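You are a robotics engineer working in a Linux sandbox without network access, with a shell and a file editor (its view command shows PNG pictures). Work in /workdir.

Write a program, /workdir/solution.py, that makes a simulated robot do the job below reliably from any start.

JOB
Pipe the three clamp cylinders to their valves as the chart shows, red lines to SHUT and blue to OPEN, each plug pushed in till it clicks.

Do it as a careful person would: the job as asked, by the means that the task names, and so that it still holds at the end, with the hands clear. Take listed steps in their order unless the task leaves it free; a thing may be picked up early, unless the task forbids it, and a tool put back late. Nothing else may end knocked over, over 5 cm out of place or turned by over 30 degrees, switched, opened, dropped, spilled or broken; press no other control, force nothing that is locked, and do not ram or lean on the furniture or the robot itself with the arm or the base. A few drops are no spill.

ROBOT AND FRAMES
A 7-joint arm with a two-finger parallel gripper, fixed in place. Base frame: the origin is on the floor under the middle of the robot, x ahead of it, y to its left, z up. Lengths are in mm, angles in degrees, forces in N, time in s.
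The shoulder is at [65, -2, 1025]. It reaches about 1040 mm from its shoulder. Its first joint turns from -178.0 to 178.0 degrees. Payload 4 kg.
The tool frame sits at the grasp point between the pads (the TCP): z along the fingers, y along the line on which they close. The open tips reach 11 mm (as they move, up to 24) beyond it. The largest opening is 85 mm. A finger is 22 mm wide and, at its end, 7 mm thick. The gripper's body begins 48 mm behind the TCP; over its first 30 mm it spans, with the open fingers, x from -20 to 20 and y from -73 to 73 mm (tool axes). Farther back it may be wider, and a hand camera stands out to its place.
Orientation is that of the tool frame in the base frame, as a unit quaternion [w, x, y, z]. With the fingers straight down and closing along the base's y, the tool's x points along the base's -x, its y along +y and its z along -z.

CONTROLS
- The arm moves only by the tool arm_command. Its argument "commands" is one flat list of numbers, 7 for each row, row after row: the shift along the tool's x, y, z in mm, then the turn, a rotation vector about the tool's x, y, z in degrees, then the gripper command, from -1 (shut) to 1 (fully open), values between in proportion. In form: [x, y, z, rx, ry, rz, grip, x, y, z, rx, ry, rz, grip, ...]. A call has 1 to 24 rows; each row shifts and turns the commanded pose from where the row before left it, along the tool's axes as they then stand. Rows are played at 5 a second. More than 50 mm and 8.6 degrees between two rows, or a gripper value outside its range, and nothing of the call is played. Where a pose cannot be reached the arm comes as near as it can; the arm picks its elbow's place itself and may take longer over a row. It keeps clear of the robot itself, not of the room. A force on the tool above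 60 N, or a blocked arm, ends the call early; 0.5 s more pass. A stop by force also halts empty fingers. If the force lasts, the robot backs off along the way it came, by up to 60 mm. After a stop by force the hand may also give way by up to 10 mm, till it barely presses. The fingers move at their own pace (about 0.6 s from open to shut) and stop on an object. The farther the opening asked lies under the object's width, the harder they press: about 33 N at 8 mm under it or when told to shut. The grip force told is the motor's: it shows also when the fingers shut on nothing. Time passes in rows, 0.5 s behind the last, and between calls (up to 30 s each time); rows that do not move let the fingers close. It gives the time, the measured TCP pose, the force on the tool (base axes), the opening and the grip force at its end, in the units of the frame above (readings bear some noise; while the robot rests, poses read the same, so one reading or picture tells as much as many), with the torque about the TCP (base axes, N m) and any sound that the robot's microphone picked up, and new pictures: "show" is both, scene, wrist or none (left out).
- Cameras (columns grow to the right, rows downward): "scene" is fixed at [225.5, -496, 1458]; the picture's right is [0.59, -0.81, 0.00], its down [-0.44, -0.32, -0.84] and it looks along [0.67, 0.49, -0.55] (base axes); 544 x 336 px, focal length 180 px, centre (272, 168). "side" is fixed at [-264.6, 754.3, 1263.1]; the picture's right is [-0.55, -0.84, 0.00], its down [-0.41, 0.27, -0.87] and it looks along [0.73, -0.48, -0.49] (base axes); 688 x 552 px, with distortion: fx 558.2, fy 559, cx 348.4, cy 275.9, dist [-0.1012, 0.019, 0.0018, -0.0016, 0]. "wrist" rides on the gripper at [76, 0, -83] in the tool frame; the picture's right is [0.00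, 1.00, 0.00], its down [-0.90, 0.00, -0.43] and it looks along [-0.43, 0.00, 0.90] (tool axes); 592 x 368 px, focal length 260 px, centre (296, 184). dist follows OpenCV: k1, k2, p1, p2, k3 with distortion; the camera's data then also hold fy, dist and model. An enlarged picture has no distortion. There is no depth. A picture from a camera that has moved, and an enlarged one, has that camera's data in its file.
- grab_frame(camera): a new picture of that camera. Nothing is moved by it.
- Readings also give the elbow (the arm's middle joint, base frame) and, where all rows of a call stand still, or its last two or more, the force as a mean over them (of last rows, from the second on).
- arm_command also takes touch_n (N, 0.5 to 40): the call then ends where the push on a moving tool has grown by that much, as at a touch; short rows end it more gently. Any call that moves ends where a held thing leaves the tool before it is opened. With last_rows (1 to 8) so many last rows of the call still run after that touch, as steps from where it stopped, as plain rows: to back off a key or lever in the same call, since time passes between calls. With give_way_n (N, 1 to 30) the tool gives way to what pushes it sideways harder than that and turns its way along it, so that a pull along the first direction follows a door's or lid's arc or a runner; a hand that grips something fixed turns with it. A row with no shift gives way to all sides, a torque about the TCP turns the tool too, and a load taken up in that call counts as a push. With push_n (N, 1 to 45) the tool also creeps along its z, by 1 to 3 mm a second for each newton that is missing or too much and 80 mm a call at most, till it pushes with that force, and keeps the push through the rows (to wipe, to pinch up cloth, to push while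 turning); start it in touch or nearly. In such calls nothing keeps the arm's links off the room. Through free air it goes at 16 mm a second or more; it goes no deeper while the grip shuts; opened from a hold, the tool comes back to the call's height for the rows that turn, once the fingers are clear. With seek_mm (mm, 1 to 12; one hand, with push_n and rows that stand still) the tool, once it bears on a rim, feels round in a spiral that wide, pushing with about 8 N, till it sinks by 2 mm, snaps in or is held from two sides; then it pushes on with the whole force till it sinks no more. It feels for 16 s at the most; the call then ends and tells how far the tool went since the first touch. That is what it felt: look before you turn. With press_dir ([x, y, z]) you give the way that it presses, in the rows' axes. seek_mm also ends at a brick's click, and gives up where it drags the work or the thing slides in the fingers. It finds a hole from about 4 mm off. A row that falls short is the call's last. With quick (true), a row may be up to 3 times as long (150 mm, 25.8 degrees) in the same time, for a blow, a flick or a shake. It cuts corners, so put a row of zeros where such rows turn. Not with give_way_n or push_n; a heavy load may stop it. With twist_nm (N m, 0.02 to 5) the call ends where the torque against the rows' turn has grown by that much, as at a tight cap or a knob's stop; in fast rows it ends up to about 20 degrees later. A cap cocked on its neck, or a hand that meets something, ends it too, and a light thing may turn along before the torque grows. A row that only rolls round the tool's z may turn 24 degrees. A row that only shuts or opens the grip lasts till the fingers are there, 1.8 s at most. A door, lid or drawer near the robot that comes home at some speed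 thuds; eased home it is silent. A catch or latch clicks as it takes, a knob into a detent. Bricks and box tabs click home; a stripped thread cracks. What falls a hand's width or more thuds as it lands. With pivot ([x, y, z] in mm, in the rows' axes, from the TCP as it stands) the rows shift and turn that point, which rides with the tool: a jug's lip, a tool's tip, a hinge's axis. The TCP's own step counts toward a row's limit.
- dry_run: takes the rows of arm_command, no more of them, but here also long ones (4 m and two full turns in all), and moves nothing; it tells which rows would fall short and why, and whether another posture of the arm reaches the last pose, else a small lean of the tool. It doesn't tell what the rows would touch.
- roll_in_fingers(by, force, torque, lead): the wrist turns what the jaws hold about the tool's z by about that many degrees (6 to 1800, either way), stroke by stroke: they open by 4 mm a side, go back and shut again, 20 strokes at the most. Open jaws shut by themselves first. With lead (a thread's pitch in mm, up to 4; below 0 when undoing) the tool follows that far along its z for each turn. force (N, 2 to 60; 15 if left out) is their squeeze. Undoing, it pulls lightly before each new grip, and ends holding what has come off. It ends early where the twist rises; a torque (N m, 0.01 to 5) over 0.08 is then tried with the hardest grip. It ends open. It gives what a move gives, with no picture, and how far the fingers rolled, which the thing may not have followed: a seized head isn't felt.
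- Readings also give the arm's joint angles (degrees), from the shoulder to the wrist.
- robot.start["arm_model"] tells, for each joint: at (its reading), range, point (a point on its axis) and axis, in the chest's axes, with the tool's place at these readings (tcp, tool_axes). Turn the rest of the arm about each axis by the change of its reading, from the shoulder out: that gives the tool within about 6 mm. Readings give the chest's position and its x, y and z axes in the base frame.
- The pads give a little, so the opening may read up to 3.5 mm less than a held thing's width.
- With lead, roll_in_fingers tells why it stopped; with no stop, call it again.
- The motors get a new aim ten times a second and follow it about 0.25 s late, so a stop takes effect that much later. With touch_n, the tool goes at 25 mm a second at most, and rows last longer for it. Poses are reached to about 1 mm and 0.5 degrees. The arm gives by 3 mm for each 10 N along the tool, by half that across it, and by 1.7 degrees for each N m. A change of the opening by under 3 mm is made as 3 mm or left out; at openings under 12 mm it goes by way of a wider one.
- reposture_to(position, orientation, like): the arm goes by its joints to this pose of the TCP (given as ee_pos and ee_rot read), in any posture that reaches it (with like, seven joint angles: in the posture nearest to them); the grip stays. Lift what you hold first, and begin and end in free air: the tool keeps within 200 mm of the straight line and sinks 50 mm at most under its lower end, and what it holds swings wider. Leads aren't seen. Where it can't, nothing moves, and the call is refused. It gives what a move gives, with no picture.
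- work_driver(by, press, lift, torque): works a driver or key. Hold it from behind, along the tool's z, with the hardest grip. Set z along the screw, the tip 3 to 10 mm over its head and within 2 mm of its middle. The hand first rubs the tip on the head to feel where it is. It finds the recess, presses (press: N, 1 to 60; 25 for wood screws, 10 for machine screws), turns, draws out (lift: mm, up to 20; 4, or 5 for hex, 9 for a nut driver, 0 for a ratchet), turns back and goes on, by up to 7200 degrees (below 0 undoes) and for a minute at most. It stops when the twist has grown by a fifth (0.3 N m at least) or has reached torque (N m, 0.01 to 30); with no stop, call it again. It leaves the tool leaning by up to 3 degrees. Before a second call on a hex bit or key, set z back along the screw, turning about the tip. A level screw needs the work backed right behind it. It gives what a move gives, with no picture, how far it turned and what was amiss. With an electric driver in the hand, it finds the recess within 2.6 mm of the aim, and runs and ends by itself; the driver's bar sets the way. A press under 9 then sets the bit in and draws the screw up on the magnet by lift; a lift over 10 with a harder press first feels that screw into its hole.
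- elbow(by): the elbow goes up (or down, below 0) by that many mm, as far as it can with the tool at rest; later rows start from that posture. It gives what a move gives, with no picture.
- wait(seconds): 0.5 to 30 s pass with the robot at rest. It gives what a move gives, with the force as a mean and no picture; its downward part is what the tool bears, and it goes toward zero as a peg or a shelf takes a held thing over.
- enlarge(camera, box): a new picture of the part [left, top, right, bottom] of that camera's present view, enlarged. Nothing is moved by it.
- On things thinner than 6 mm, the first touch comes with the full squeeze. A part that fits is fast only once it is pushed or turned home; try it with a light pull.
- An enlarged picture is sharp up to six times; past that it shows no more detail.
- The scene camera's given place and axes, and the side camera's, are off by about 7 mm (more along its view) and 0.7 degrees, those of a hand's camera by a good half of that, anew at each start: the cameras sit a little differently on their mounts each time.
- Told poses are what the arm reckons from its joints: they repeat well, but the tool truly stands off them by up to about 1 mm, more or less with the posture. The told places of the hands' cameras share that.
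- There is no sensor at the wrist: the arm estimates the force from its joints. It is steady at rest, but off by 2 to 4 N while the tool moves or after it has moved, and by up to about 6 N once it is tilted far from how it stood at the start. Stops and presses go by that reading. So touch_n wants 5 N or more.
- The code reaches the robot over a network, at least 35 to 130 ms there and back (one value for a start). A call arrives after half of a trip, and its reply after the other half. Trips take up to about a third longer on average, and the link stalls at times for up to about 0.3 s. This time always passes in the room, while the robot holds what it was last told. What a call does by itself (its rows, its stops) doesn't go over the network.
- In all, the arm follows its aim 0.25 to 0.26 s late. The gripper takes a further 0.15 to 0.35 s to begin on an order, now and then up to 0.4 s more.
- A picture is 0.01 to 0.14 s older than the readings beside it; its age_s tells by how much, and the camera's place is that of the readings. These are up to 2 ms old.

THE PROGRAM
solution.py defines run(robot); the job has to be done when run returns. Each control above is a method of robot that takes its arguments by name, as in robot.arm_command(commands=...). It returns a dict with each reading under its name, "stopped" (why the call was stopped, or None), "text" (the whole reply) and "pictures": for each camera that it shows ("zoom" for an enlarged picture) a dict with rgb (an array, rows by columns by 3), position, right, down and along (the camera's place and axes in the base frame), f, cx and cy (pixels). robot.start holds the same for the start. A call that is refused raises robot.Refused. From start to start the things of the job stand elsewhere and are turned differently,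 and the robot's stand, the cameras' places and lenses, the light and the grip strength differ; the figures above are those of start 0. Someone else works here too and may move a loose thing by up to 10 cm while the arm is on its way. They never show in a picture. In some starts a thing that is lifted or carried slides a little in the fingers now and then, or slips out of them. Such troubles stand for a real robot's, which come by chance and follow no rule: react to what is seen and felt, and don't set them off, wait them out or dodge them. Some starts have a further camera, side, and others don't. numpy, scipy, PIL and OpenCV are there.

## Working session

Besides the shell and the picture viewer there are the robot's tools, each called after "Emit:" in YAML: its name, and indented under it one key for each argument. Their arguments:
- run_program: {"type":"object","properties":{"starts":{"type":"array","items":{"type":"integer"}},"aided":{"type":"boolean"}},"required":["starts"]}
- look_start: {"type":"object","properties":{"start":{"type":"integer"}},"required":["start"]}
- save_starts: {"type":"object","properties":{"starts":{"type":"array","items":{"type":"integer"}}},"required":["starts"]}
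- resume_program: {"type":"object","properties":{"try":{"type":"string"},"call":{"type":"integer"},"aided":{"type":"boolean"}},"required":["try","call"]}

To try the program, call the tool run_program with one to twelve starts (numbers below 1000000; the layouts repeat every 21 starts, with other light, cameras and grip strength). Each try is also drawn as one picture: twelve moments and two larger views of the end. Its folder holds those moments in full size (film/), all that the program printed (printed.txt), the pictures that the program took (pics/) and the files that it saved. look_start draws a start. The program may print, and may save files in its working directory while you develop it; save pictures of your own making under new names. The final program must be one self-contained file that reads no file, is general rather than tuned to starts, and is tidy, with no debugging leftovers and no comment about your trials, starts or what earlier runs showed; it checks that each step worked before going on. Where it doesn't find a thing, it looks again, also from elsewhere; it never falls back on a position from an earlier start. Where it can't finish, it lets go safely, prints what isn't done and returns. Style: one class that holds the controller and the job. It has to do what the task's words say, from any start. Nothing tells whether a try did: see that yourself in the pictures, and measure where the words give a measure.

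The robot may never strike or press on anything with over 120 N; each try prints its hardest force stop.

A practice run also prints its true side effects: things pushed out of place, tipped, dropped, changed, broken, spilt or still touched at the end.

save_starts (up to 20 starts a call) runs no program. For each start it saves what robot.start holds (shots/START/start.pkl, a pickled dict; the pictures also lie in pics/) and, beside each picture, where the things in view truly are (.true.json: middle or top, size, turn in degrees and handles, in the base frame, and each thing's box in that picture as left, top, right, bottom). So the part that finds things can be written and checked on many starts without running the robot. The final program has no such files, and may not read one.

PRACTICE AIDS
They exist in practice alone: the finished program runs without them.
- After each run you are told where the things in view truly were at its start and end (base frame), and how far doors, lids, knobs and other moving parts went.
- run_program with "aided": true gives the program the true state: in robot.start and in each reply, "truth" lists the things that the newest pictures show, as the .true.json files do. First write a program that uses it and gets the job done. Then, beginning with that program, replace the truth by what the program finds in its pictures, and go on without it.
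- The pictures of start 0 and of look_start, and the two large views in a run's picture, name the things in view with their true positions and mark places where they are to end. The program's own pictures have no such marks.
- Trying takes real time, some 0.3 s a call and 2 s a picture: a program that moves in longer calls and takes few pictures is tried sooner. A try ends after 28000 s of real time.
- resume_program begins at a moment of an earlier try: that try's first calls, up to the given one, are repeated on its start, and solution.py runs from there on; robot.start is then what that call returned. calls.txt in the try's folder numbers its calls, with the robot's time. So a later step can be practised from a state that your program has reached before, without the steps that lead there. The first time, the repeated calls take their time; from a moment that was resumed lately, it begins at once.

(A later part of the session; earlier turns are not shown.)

View /workdir/dev/v.png

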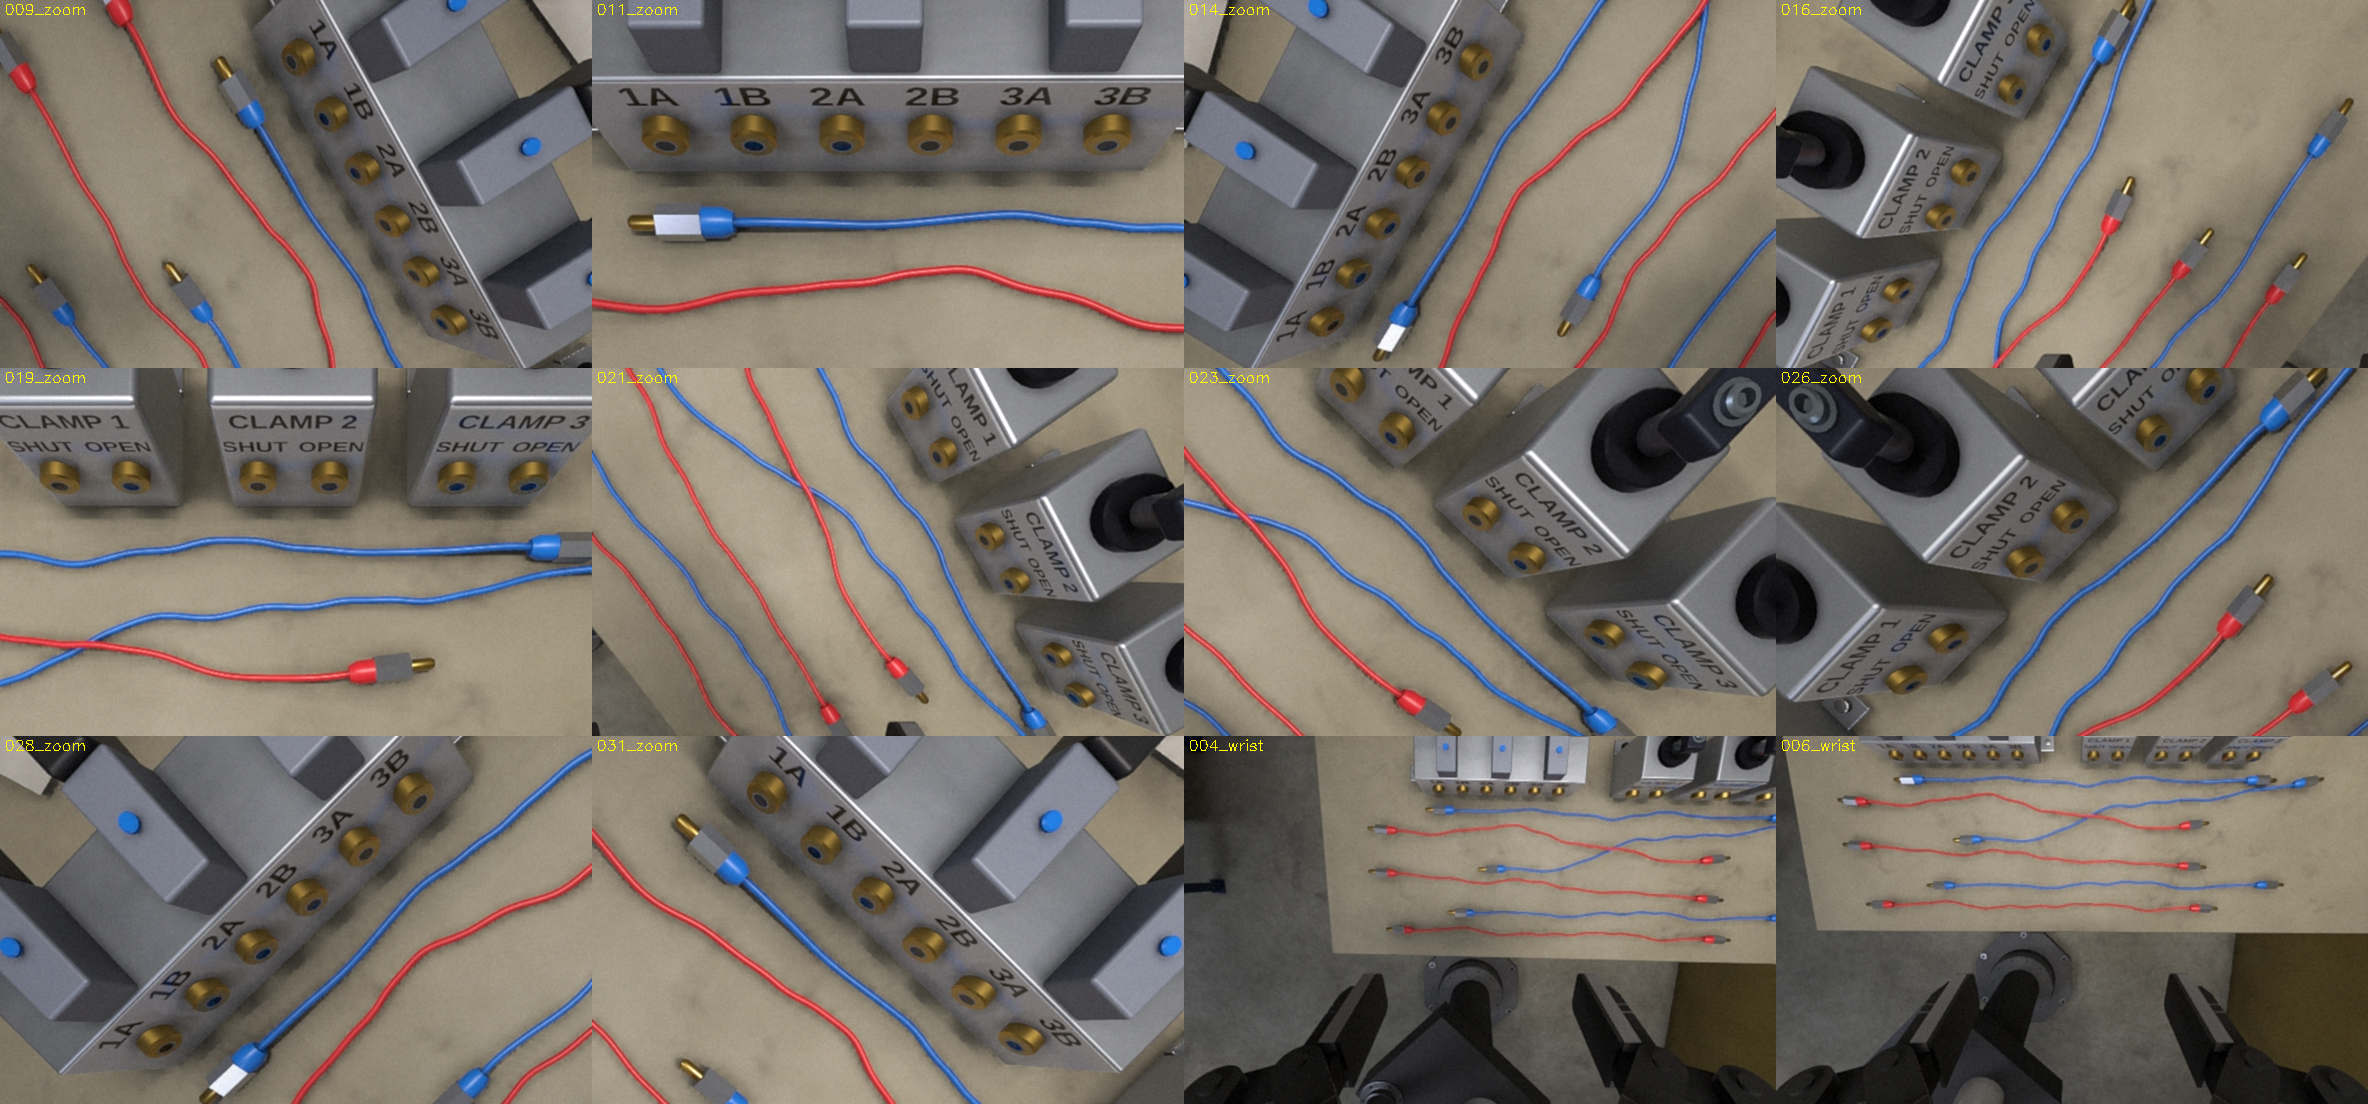

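```bash
cd /workdir; wc -l dev/parts/*.py; cat dev/parts/00_head.py dev/parts/10_arm.py dev/parts/20_cam.py
```

```text
  127 dev/parts/00_head.py
  181 dev/parts/10_arm.py
   64 dev/parts/20_cam.py
  145 dev/parts/30_ports.py
  197 dev/parts/40_lines.py
  160 dev/parts/50_plan.py
  210 dev/parts/60_act.py
  113 dev/parts/70_job.py
 1197 total
"""Pipe three clamp cylinders to their valves with six push-in air lines.

The hand camera finds the twelve ports and is calibrated on them.  Then, again and again, the
bench is surveyed from above, the lines are traced from plug to plug, and one plug is either
made free to be gripped or carried to its port, pushed home and tried with a light pull.

Lengths are in mm, angles in degrees, forces in N.  A heading is an angle about the upright.
"""
from collections import Counter
from itertools import combinations
from types import SimpleNamespace as Record

import cv2
import numpy as np
from scipy.ndimage import map_coordinates
from scipy.optimize import least_squares
from scipy.spatial import cKDTree
from scipy.spatial.transform import Rotation

RED, BLUE, BRASS = range(3)

# The chart, in the order in which the valve ports and the clamp ports stand from left to right.
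CHART = (("1A", "clamp 1 SHUT", RED), ("1B", "clamp 1 OPEN", BLUE),
         ("2A", "clamp 2 SHUT", RED), ("2B", "clamp 2 OPEN", BLUE),
         ("3A", "clamp 3 SHUT", RED), ("3B", "clamp 3 OPEN", BLUE))

# The parts.
PORT_PITCH = 36.0       # between the ports of one block
PORT_HEIGHT = 40.0      # of a port's axis over the bench
COLLAR = 8.0            # a port's collar stands out this far from its block
PLUG_HALF = 24.0        # from a plug's middle to its nose, and to its tail
PLUG_AXIS = 7.0         # height of a lying plug's axis
SEATED = 13.0           # a seated plug's middle is this far in front of the collar
BOOT = 9.7              # a plug's coloured boot begins this far behind its middle
HOSE_AXIS = 2.3         # height of a lying hose's axis
HOSE_LENGTH = 533.0

# The hand.
FINGER_REACH = 23.5     # of the nearly shut fingers beyond the TCP
FINGER_HALF = 11.0
FINGER_THICK = 7.0
TILT = 15.0             # the fingers lean this far toward the nose of the plug they hold
CLEAR_ROWS = 222        # picture rows above the open fingers


def grip_of(opening, widths, tilt=0.0, lean=0.0, turn=0.0, tips=0.0, back=0.0):
    """A way to grip: the opening before and the widths that prove it; how the hand tilts along the thing,
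    leans away from the jig and is turned; how high its tips are and how far back from the thing's middle."""
    return Record(opening=opening, widths=widths, tilt=tilt, lean=lean, turn=turn, tips=tips, back=back)


# Only the firm grip can plug in.  The others shift a line: by a plug, over hoses or beside the jig, or by its hose.
FIRM = grip_of(23.0, (13.3, 17.0), tilt=TILT, back=2.2)
LOOSE_GRIPS = [grip_of(23.0, (11.0, 19.0), tips=4.8, turn=turn) for turn in (0, 180)] \
    + [grip_of(21.0, (9.0, 19.0), lean=lean, turn=turn) for lean in (14, 21, 28) for turn in (0, 180)]
PINCHES = [grip_of(14.0, (1.0, 7.0), tilt=tilt, turn=turn) for tilt in (8, 20) for turn in (0, 180)]

SURE = 10.0             # the least margin by which two plugs count as ends of one line

# Camera places for a survey: right of the first port, beyond the collars, over the bench.
SURVEY_STATIONS = ((245, -145, 455), (330, -170, 500), (130, -170, 500), (245, -110, 560))

UP = np.array([0.0, 0.0, 1.0])
HELD_AXIS = np.array([np.cos(np.radians(TILT)), 0.0, np.sin(np.radians(TILT))])     # of a firmly held plug,
HELD_NOSE = np.array([1.7, 0.0, 21.0]) + PLUG_HALF * HELD_AXIS                      # in the tool's frame


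def unit(vector):
    return vector / np.linalg.norm(vector)


def wrap(angle):
    return (angle + 180.0) % 360.0 - 180.0


def ahead(heading):
    return np.array([np.cos(np.radians(heading)), np.sin(np.radians(heading)), 0.0])


def heading_of(vector):
    return float(np.degrees(np.arctan2(vector[1], vector[0])))


def tool_axes(heading, tilt):
    """Tool axes as columns: the camera toward the heading, the fingers leaning that way."""
    cos, sin = np.cos(np.radians(tilt)), np.sin(np.radians(tilt))
    x, z = ahead(heading) * cos + UP * sin, ahead(heading) * sin - UP * cos
    return np.column_stack([x, np.cross(z, x), z])


def grid(*values):
    """All combinations of the values, as rows."""
    return np.stack(np.meshgrid(*values, indexing="ij"), -1).reshape(-1, len(values)).astype(float)


def placed(points, poses):
    """Points of a thing's own frame (ahead, left, up) for each (x, y, z, heading) pose of the thing."""
    poses = np.asarray(poses)[..., None, :]
    cos, sin = np.cos(np.radians(poses[..., 3])), np.sin(np.radians(poses[..., 3]))
    along, left, up = np.asarray(points, float).T
    return poses[..., :3] + np.stack(np.broadcast_arrays(along * cos - left * sin, along * sin + left * cos, up), -1)


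def relative(points, pose):
    """Points as (ahead, left) of an (x, y, z, heading) pose."""
    return (points - pose[:3]) @ np.column_stack([ahead(pose[3]), ahead(pose[3] + 90)])


def disc(radius):
    return cv2.getStructuringElement(cv2.MORPH_ELLIPSE, (2 * radius + 1, 2 * radius + 1))


def sample(image, points):
    """Values of an image at (column, row) points, zero outside it."""
    return map_coordinates(image, [points[..., 1], points[..., 0]], order=1)


def tints(rgb, bench):
    """How red, blue and brassy each pixel is (0 to 1), with the bench's colour taken as grey."""
    image = cv2.GaussianBlur(rgb.astype(np.float32), (0, 0), 0.6) * np.float32(bench.mean() / bench)
    r, g, b = np.moveaxis(image, 2, 0)
    total = r + g + b + 30
    red = (r - g - np.abs(g - b)) / total
    blue = (b - r) / total
    brass = (g - b - 1.5 * np.maximum(0, r - g - 0.9 * (g - b))) / total
    return np.clip(np.dstack([(red - 0.03) / 0.2, (blue - 0.13) / 0.2, (brass - 0.02) / 0.12]), 0, 1)


def spaced(path, count):
    """So many points, evenly spread along a path."""
    run = np.r_[0, np.cumsum(np.linalg.norm(np.diff(path, axis=0), axis=1))]
    return np.column_stack([np.interp(np.linspace(0, run[-1], count), run, values) for values in path.T])


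def relax(chains, anchors, held, drag):
    """Springy chains on a rough plane, after their held nodes have been drawn toward anchors."""
    count = chains.shape[1]
    links = np.diff(chains, axis=1)
    lengths = np.linalg.norm(links, axis=2, keepdims=True)
    state = np.hstack([chains[:, 0], np.unwrap(np.arctan2(links[..., 1], links[..., 0]))])
    bends = np.diff(np.eye(count + 1)[2:], axis=0)
    stiffness, before = 600.0 * bends.T @ bends, np.tri(count, count - 1, -1)
    nodes, jacobian = chains, np.zeros((len(chains), count, 2, count + 1))
    jacobian[..., :2] = np.eye(2)
    for least in np.geomspace(8, 0.3, 5):
        friction = drag / np.maximum(np.linalg.norm(nodes - chains, axis=2), least)
        forces = friction[..., None] * (chains - nodes) + 50.0 * held[:, None] * (anchors - nodes)
        jacobian[:, :, 0, 2:], jacobian[:, :, 1, 2:] = -before * links[:, None, :, 1], before * links[:, None, :, 0]
        flat = jacobian.reshape(len(chains), 2 * count, -1)
        weighted = np.repeat(friction + 50.0 * held, 2, axis=1)[..., None] * flat
        loads = forces.reshape(len(chains), 1, -1) @ flat - (state @ stiffness)[:, None]
        state = state + np.linalg.solve(stiffness + flat.transpose(0, 2, 1) @ weighted, loads.transpose(0, 2, 1))[..., 0]
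        links = lengths * np.stack([np.cos(state[:, 2:]), np.sin(state[:, 2:])], -1)
        nodes = state[:, None, :2] + before @ links
    return nodes


class PipingJob:
    """The controller and the job."""

    def __init__(self, robot):
        self.robot = robot
        self.reply = robot.start
        self.opening = 85.0
        model = robot.start["arm_model"]
        chest = np.array(robot.start["chest position"], float)
        self.joint_zero = np.array(model["at"], float)
        self.joint_range = np.array(model["range"], float)
        self.joint_points = np.array(model["point"], float) + chest
        self.joint_axes = np.array([unit(np.array(axis, float)) for axis in model["axis"]])
        self.tool_zero = np.array(model["tcp"], float) + chest, np.array(model["tool_axes"], float).T
        self.shoulder = self.joint_points[1]
        wrist = robot.start["pictures"]["wrist"]
        self.lens = Record(f=wrist["f"], centre=np.array([wrist["cx"], wrist["cy"]]),
                           size=np.array(wrist["rgb"].shape[1::-1]),
                           place=self.axes.T @ (wrist["position"] - self.position),
                           axes=self.axes.T @ np.column_stack([wrist[k] for k in ("right", "down", "along")]))
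        self.mount = np.zeros(6)            # the camera's true shift and turn on its mount
        self.bench_colour = np.ones(3)
        self.bench = self.shoulder[2] - 300.0   # height of the bench: a guess until it is measured
        self.ports = None                   # middles of the twelve bores, from left to right
        self.heading = None                 # of a plug going into a port
        self.plugged = set()                # ports that hold a plug
        self.unlatched = set()              # those of them whose plug would not go home
        self.work_area = None               # part of the bench where the plugs were first seen
        self.mishaps = []                   # (pose, grip) of grips that went wrong
        self.given_up = []                  # poses from which a plug had to be shifted
        self.labels = []                    # (plug, label): plugs of one line bear the same label
        self.regrips = Counter()            # how often the plug in a port was gripped again

    # ------------------------------------------------------------------ the arm

    @property
    def position(self):
        return np.array(self.reply["ee_pos"], float)

    @property
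    def axes(self):
        w, x, y, z = self.reply["ee_rot"]
        return Rotation.from_quat([x, y, z, w]).as_matrix()

    @property
    def force(self):
        return np.array(self.reply["wrist_force"], float)

    def posture(self, position, axes):
        """Joint angles that reach a pose with the elbow up and room to spare, or None."""
        bearing = heading_of(position - self.joint_points[0])
        joints = np.array([bearing, 35, 0, 90, 0, 50, wrap(heading_of(axes[:, 0]) - bearing)], float)
        free = [0, 1, 3, 4, 5, 6]
        for _ in range(25):
            turn, shift, points, directions = np.eye(3), np.zeros(3), [], []
            steps = Rotation.from_rotvec(self.joint_axes * np.radians(joints - self.joint_zero)[:, None])
            for step, point, axis in zip(steps.as_matrix(), self.joint_points, self.joint_axes):
                points.append(turn @ point + shift)
                directions.append(turn @ axis)
                turn, shift = turn @ step, shift + turn @ (point - step @ point)
            tcp = turn @ self.tool_zero[0] + shift
            twist = Rotation.from_matrix(axes @ (turn @ self.tool_zero[1]).T).as_rotvec()
            error = np.r_[position - tcp, 300 * twist]
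            if np.linalg.norm(error) < 0.5:
                inside = np.all(np.abs(joints - self.joint_range.mean(1)) < np.ptp(self.joint_range, axis=1) / 2 - 6)
                return joints if inside and joints[3] > 16 and joints[5] > 8 and abs(joints[4]) < 100 else None
            jacobian = np.hstack([np.cross(directions, tcp - np.array(points)), 300 * np.array(directions)]).T[:, free]
            change = np.degrees(np.linalg.solve(jacobian.T @ jacobian + 25 * np.eye(6), jacobian.T @ error))
            joints[free] += change * min(1.0, 25 / np.abs(change).max())
        return None

    def play(self, rows, **options):
        """Play rows of shift and turn at the present opening, until they end or the arm is stopped."""
        grip = float(np.clip(self.opening / 42.5 - 1, -1, 1))
        for first in range(0, len(rows), 24):
            commands = [float(value) for row in rows[first:first + 24] for value in (*row, grip)]
            self.reply = self.robot.arm_command(commands=commands, **options)
            if self.reply["stopped"]:
                return False
        return True

    def travel(self, *poses, step=40.0, opening=None):
        """Go through free air along (position, axes) poses; tell whether the last was reached."""
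        if opening is not None:
            self.opening = opening
        rows, position, axes = [], self.position, self.axes
        for goal, goal_axes in poses:
            turn = Rotation.from_matrix(axes.T @ goal_axes).as_rotvec()
            count = max(1, int(np.ceil(max(np.linalg.norm(goal - position) / step,
                                           np.degrees(np.linalg.norm(turn)) / 7.5))))
            for _ in range(count):
                rows.append([*(axes.T @ (goal - position) / count), *np.degrees(turn / count)])
                axes = axes @ Rotation.from_rotvec(turn / count).as_matrix()
            position = goal
        played = self.play(rows + [[0.0] * 6])
        askew = np.degrees(Rotation.from_matrix(self.axes.T @ axes).magnitude())
        return played and np.linalg.norm(self.position - position) < 8 and askew < 3

    def settle(self, position, axes):
        """Go to a pose near by as exactly as the arm can."""
        for _ in range(3):
            if not self.travel((position, axes), step=20):
                return False
            if np.linalg.norm(self.position - position) < 0.7:
                break
        return True

    def shift(self, vector, step=20.0, still=1, **options):
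        """Shift the commanded pose, in touch with things or not; False if the arm was stopped."""
        count = max(1, int(np.ceil(np.linalg.norm(vector) / step)))
        return self.play([[*(self.axes.T @ vector / count), 0, 0, 0]] * count + [[0.0] * 6] * still, **options)

    def set_opening(self, opening):
        self.opening = opening
        self.play([[0.0] * 6])
        return self.reply["grip_width"]

    def swing(self, position, axes):
        """Poses on the way to a pose that turn the hand the way its last joint allows."""
        base = self.joint_points[0]
        bearings = [heading_of(point - base) for point in (self.position, position)]
        headings = [heading_of(frame[:, 1]) + 90 for frame in (self.axes, axes)]
        rolls = [wrap(heading - bearing) for heading, bearing in zip(headings, bearings)]
        turn = rolls[1] - rolls[0] + wrap(bearings[1] - bearings[0])
        spin, start = UP * np.radians(turn), Rotation.from_matrix(self.axes)
        rest = ((Rotation.from_rotvec(spin) * start).inv() * Rotation.from_matrix(axes)).as_rotvec()
        return [(self.position + (position - self.position) * part,
                 (Rotation.from_rotvec(spin * part) * start * Rotation.from_rotvec(rest * part)).as_matrix())
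                for part in (1 / 3, 2 / 3, 1)]

    def fly(self, position, axes, opening=None):
        """Take the empty hand, high over the jig, to a pose and leave the arm in an easy posture."""
        if opening is not None:
            self.opening = opening
        joints = self.posture(position, axes)
        if joints is None:
            return False
        if self.travel(*self.swing(position, axes), step=48) and \
                np.abs(joints - self.reply["joint angles"]).max() < 40:
            return True
        return self.reposture(position, axes, joints)

    def reposture(self, position, axes, joints):
        x, y, z, w = Rotation.from_matrix(axes).as_quat()
        try:
            self.reply = self.robot.reposture_to(position=[float(v) for v in position], orientation=[w, x, y, z],
                                                 like=[float(v) for v in joints])
        except self.robot.Refused:
            return False
        return np.linalg.norm(self.position - position) < 8

    # ------------------------------------------------------------------ the camera

    def camera(self, place, axes, mount=None):
        """True place and axes of the hand camera, from the told ones."""
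        mount = self.mount if mount is None else mount
        return place + axes @ mount[:3], axes @ Rotation.from_rotvec(np.radians(mount[3:])).as_matrix()

    def view_of(self, picture):
        return Record(rgb=picture["rgb"], tints=tints(picture["rgb"], self.bench_colour), f=picture["f"],
                      centre=np.array([picture["cx"], picture["cy"]]) - 0.5, place=np.array(picture["position"]),
                      axes=np.column_stack([picture[k] for k in ("right", "down", "along")]))

    def project(self, view, points, mount=None):
        place, axes = self.camera(view.place, view.axes, mount)
        local = (points - place) @ axes
        return view.centre + view.f * local[..., :2] / np.maximum(local[..., 2:], 1e-3)

    def on_level(self, view, pixels, height):
        """Where the rays of these pixels meet a level plane."""
        place, axes = self.camera(view.place, view.axes)
        rays = np.concatenate([(pixels - view.centre) / view.f, np.ones_like(pixels[..., :1])], -1) @ axes.T
        return place + rays * (height - place[2]) / rays[..., 2:]

    def look(self, points=None, margin=0.0):
        """A new view: the whole picture, or the part that shows these points, enlarged."""
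        if points is None:
            return self.view_of(self.robot.grab_frame(camera="wrist")["pictures"]["wrist"])
        now = Record(f=self.lens.f, centre=self.lens.centre, place=self.position + self.axes @ self.lens.place,
                     axes=self.axes @ self.lens.axes)
        points = np.reshape(points, (-1, 1, 3)) + margin * np.vstack([now.axes.T[:2], -now.axes.T[:2]])
        pixels = np.clip(self.project(now, points.reshape(-1, 3)), 0, self.lens.size)
        return self.enlarged(pixels.min(0), pixels.max(0))

    def enlarged(self, low, high):
        size = self.lens.size * np.clip(np.max((high - low) / self.lens.size), 1 / 6, 0.98)
        low = np.clip((low + high - size) / 2, 0, self.lens.size - size)
        reply = self.robot.enlarge(camera="wrist", box=[int(round(v)) for v in (*low, *(low + size))])
        return self.view_of(reply["pictures"]["zoom"])

    def joined(self, left, right):
        """One view out of two that were enlarged alike, side by side."""
        offset = int(round(left.centre[0] - right.centre[0]))
        seam = (offset + left.rgb.shape[1]) // 2
        both = Record(**vars(left))
        both.rgb = np.hstack([left.rgb[:, :seam], right.rgb[:, seam - offset:]])
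        both.tints = tints(both.rgb, self.bench_colour)
        return both

    def read(self, view, tint, points):
        """One tint of a view at points in space."""
        return sample(view.tints[..., tint], self.project(view, points))

    def flatten(self, view, corner, across, down, shape):
        """The view as it lies on a plane: pixel (column, row) is at corner + column * across + row * down."""
        place, axes = self.camera(view.place, view.axes)
        lens = np.array([[view.f, 0, view.centre[0]], [0, view.f, view.centre[1]], [0, 0, 1]])
        warp = lens @ axes.T @ np.column_stack([across, down, corner - place])
        return cv2.warpPerspective(np.float32(view.rgb), warp, shape, flags=cv2.INTER_LINEAR | cv2.WARP_INVERSE_MAP)

    def camera_pose(self, place, heading, tilt=TILT):
        """The tool pose that puts the camera at a place."""
        axes = tool_axes(heading, tilt)
        return place - axes @ self.lens.place, axes
```

```bash
cd /workdir; cat dev/parts/30_ports.py; cat dev/lib.py dev/t10.py dev/ed.py dev/build.py
```

```text
    # ------------------------------------------------------------------ the ports

    def red_points(self, view):
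        """Points of the bench that show red in a view."""
        rows, columns = np.nonzero(view.tints[..., 0] > 0.35)
        points = self.on_level(view, np.column_stack([columns, rows]).astype(float), self.bench)
        return points[np.linalg.norm(points - self.shoulder, axis=1) < 1100]

    def balance_colours(self, view):
        """Take the colour around the red lines as the bench's."""
        red = (view.tints[..., 0] > 0.35).astype(np.uint8)
        around = cv2.dilate(red, disc(9)) > cv2.dilate(red, disc(4))
        if around.sum() > 1500:
            self.bench_colour = np.maximum(np.median(view.rgb[around], axis=0), 1.0)
            view.tints = tints(view.rgb, self.bench_colour)

    def collar_row(self, view):
        """The collars in a view from above: the six evenly spaced valve ports, then those in line with them."""
        count, _, stats, middles = cv2.connectedComponentsWithStats((view.tints[..., 2] > 0.4).astype(np.uint8))
        blobs = self.on_level(view, middles, self.bench + PORT_HEIGHT)
        areas = stats[:, cv2.CC_STAT_AREA] * (np.linalg.norm(blobs - view.place, axis=1) / view.f) ** 2
        keep = (areas > 45) & (areas < 700) & (np.arange(count) > 0)
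        blobs, middles, areas = blobs[keep], middles[keep], areas[keep]
        if len(blobs) < 6:
            return None
        tree, best = cKDTree(blobs), None
        for first, last in combinations(blobs, 2):
            pitch = np.linalg.norm(last - first) / 5
            if 0.6 < pitch / PORT_PITCH < 1.6:
                gaps, found = tree.query(np.linspace(first, last, 6))
                if gaps.max() < 0.12 * pitch and areas[found].min() > 0.5 * areas[found].max() \
                        and (best is None or gaps.sum() < best[0]):
                    best = gaps.sum(), found, pitch
        if best is None:
            return None
        _, found, pitch = best
        height = view.place[2] - (view.place[2] - self.bench - PORT_HEIGHT) * PORT_PITCH / pitch
        blobs = self.on_level(view, middles, height)
        right = unit(blobs[found[-1]] - blobs[found[0]])
        if np.cross(UP, right) @ (blobs[found[0]] - self.joint_points[0]) < 0:
            right, found = -right, found[::-1]
        along, aside = (blobs - blobs[found[-1]]) @ right, (blobs - blobs[found[-1]]) @ np.cross(UP, right)
        others = [i for i in np.argsort(along) if 50 < along[i] < 550 and abs(aside[i]) < 15 + 0.03 * along[i]
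                  and areas[i] > 0.55 * np.median(areas[found])]
        pairs = [(a, b) for a, b in combinations(others, 2)
                 if np.hypot(along[b] - along[a] - PORT_PITCH, aside[b] - aside[a]) < 5]
        return blobs[[*found, *(i for pair in pairs for i in pair)]]

    def find_jig(self):
        """Look down on the bench, first where red was seen and then all round, until twelve ports show."""
        base = self.joint_points[0]
        seen = np.vstack([self.red_points(self.view_of(self.robot.start["pictures"][name]))
                          for name in ("scene", "wrist") if name in self.robot.start["pictures"]])
        bearing = heading_of((np.median(seen, axis=0) if len(seen) > 20 else self.position) - base)
        height = self.shoulder[2] + 180
        self.travel((self.position + UP * max(0.0, height - 100 - self.position[2]), self.axes), opening=85.0)
        for turn in (0, 35, -35, 70, -70, 105, -105):
            heading = wrap(bearing + turn)
            place = base + ahead(heading) * 500
            for _ in range(4):
                position, axes = self.camera_pose(np.array([*place[:2], height]), heading)
                joints = self.posture(position, axes)
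                if joints is None or not self.reposture(position, axes, joints):
                    break
                view = self.look()
                self.balance_colours(view)
                row = self.collar_row(view)
                if row is None:
                    red = self.red_points(view)
                    if len(red) < 100 or np.linalg.norm(np.median(red, axis=0)[:2] - place[:2]) < 30:
                        break
                    place = np.median(red, axis=0)
                    continue
                heading = heading_of(row[-1] - row[0]) + 90
                self.bench = row[0, 2] - PORT_HEIGHT
                if len(row) == 12:
                    self.ports, self.heading = row, heading
                    return
                place = row[5] + ahead(heading - 90) * 80 - ahead(heading) * 170
        raise RuntimeError("the twelve ports were not found")

    def bore_in(self, view, port, reach):
        """The pixel of the bore that lies within reach of a place, or None."""
        scale, half = 0.25, int((reach + 9) * 4)
        right = ahead(self.heading - 90)
        corner = port + (UP - right) * half * scale
        rim = self.project(view, port + np.array([a * right + b * UP for a in (-8, 8) for b in (-8, 8)]))
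        if rim.min() < 0 or np.any(rim > self.lens.size):
            return None
        face = self.flatten(view, corner, right * scale, -UP * scale, (2 * half + 1,) * 2)
        _, green, blue = np.moveaxis(cv2.GaussianBlur(face, (0, 0), 2) / self.bench_colour, 2, 0)
        brass = np.float32(np.clip(((green - blue) / (green + blue + 0.2) - 0.03) / 0.16, 0, 1))
        radius = np.hypot(*np.mgrid[-32:33, -32:33]) * scale
        ring, hole = (radius > 5.6) & (radius < 7.6), radius < 4.2
        match = cv2.matchTemplate(brass, np.float32(ring / ring.sum() - hole / hole.sum()), cv2.TM_CCORR)
        row, column = np.unravel_index(np.argmax(match), match.shape)
        if match[row, column] < 0.55:
            return None
        dark = np.clip(0.8 - brass[row:row + 65, column:column + 65], 0, 0.6) * (radius < 6.6)
        rows, columns = np.mgrid[:65, :65]
        middle = np.array([column + (dark * columns).sum() / dark.sum(), row + (dark * rows).sum() / dark.sum()])
        return self.project(view, corner + (right * middle[0] - UP * middle[1]) * scale)

    def adjust(self, sightings):
        """Fit the bores' places and the camera's mount to (view, port, pixel) sightings; tell if they agree."""
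        guess = self.ports.copy()

        def errors(values):
            mount, ports = values[:6], values[7:].reshape(12, 3)
            off_line = (ports - ports.mean(0)) @ np.column_stack([ahead(values[6]), UP])
            misses = [(self.project(view, ports[number], mount) - pixel)
                      * np.linalg.norm(ports[number] - view.place) / view.f / 0.3
                      for view, number, pixel in sightings]
            pitches = np.linalg.norm(np.diff(ports, axis=0), axis=1)[[0, 1, 2, 3, 4, 6, 8, 10]]
            return np.concatenate([*misses, mount[:3] / (3, 3, 6), mount[3:] / 0.4, (ports - guess).ravel() / 30,
                                   off_line.ravel() / 0.3, (pitches - PORT_PITCH) / 0.3])

        fit = least_squares(errors, np.r_[self.mount, self.heading, guess.ravel()], loss="soft_l1", f_scale=2.0)
        self.mount, self.heading, self.ports = fit.x[:6], fit.x[6], fit.x[7:].reshape(12, 3)
        self.bench = self.ports[:, 2].mean() - PORT_HEIGHT
        return np.percentile(np.abs(fit.fun), 90) < 3

    def measure_ports(self):
        """See every bore from several sides; that also calibrates the camera."""
        views, sightings = [], []
        for lift, stations in ((0, ((3, 55), (3, 0), (3, -55), (9, -55), (9, 0), (9, 55))),
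                               (30, ((9, 40), (9, -40), (3, -40), (3, 40)))):
            for middle, turn in stations:
                group = self.ports[middle - 3:middle + 3]
                place = group.mean(0) + UP * (270 + lift) - ahead(self.heading) * 150 \
                    + ahead(self.heading + 90) * 95 * np.sign(turn)
                for tilt in (TILT, TILT - 8) if turn else (27, 23, 19):
                    if self.fly(*self.camera_pose(place, self.heading + turn, tilt)):
                        views.append(self.look(group, 30))
                        break
            for reach in (15, 8, 4):
                sightings = [(view, number, self.bore_in(view, port, reach))
                             for view in views for number, port in enumerate(self.ports)]
                sightings = [sighting for sighting in sightings if sighting[2] is not None]
                agreed = self.adjust(sightings)
            counts = np.bincount([number for _, number, _ in sightings], minlength=12)
            if agreed and counts[:6].sum() >= 9 and (counts[6::2] + counts[7::2]).min() >= 3:
                return
        raise RuntimeError("the ports could not be measured")

import sys,pickle,time,json,glob,os; sys.path.insert(0,'/workdir/dev')
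from mont import mont
os.system('python3 /workdir/dev/build.py >/dev/null') if False else None
exec(''.join(open(f).read() for f in sorted(glob.glob('/workdir/dev/parts/*.py'))))
np.set_printoptions(suppress=True,precision=1,linewidth=200)
def pic(path):
    d=json.load(open(path[:-4]+'.json')); d={k:(np.array(v) if isinstance(v,list) else v) for k,v in d.items()}
    d['rgb']=cv2.imread(path)[:,:,::-1].copy(); return d
def job(s):
    return PipingJob(Record(start=pickle.load(open(f'/workdir/shots/{s}/start.pkl','rb'))))
def tshow(t): return (t[...,[1,2,0]]*255).astype(np.uint8)
exec(open('dev/lib.py').read())
for run,s in [(13,13),(13,17),(13,19),(13,15),(12,12),(13,14),(13,16),(13,18),(13,20)]:
    j=job(s); d=f'runs/{run:03d}_start{s}/pics/'
    v=j.view_of(pic(sorted(glob.glob(d+'*wrist.png'))[-1])); j.balance_colours(v); r=j.collar_row(v); j.ports=r; j.heading=heading_of(r[-1]-r[0])+90
    views=[j.view_of(pic(f)) for f in sorted(glob.glob(d+'*zoom.png'))][:6]
    for reach in (15,8,4):
        S=[(v,n,j.bore_in(v,p,reach)) for v in views for n,p in enumerate(j.ports)]; S=[x for x in S if x[2] is not None]
        j.adjust(S)
    print(s,[''.join('x' if any(x[0] is v and x[1]==n for x in S) else '.' for n in range(12)) for v in views],j.mount,round(j.bench,1))
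    u=ahead(j.heading); w=ahead(j.heading-90)
    print('   v',np.diff(j.ports@w),'u',(j.ports-j.ports[0])@u)
def sub(path, old, new, count=1):
    path='/workdir/dev/parts/'+path if '/' not in path else path
    s=open(path).read()
    if old not in s: print('MISSING',path,old[:70]); return
    open(path,'w').write(s.replace(old,new,count))
def between(path,start,end,new):
    path='/workdir/dev/parts/'+path if '/' not in path else path
    s=open(path).read(); a=s.index(start); b=s.index(end,a+1) if end else len(s); open(path,'w').write(s[:a]+new+s[b:])
H,A,C,P,L,G,M,JB='00_head.py','10_arm.py','20_cam.py','30_ports.py','40_lines.py','50_plan.py','60_act.py','70_job.py'
import sys,glob
src=''.join(open(f).read() for f in sorted(glob.glob('/workdir/dev/parts/*.py')))
open('/workdir/dev/clean.py','w').write(src)
if len(sys.argv)>1: src+='\n'+open(sys.argv[1]).read()
open('/workdir/solution.py','w').write(src)
```

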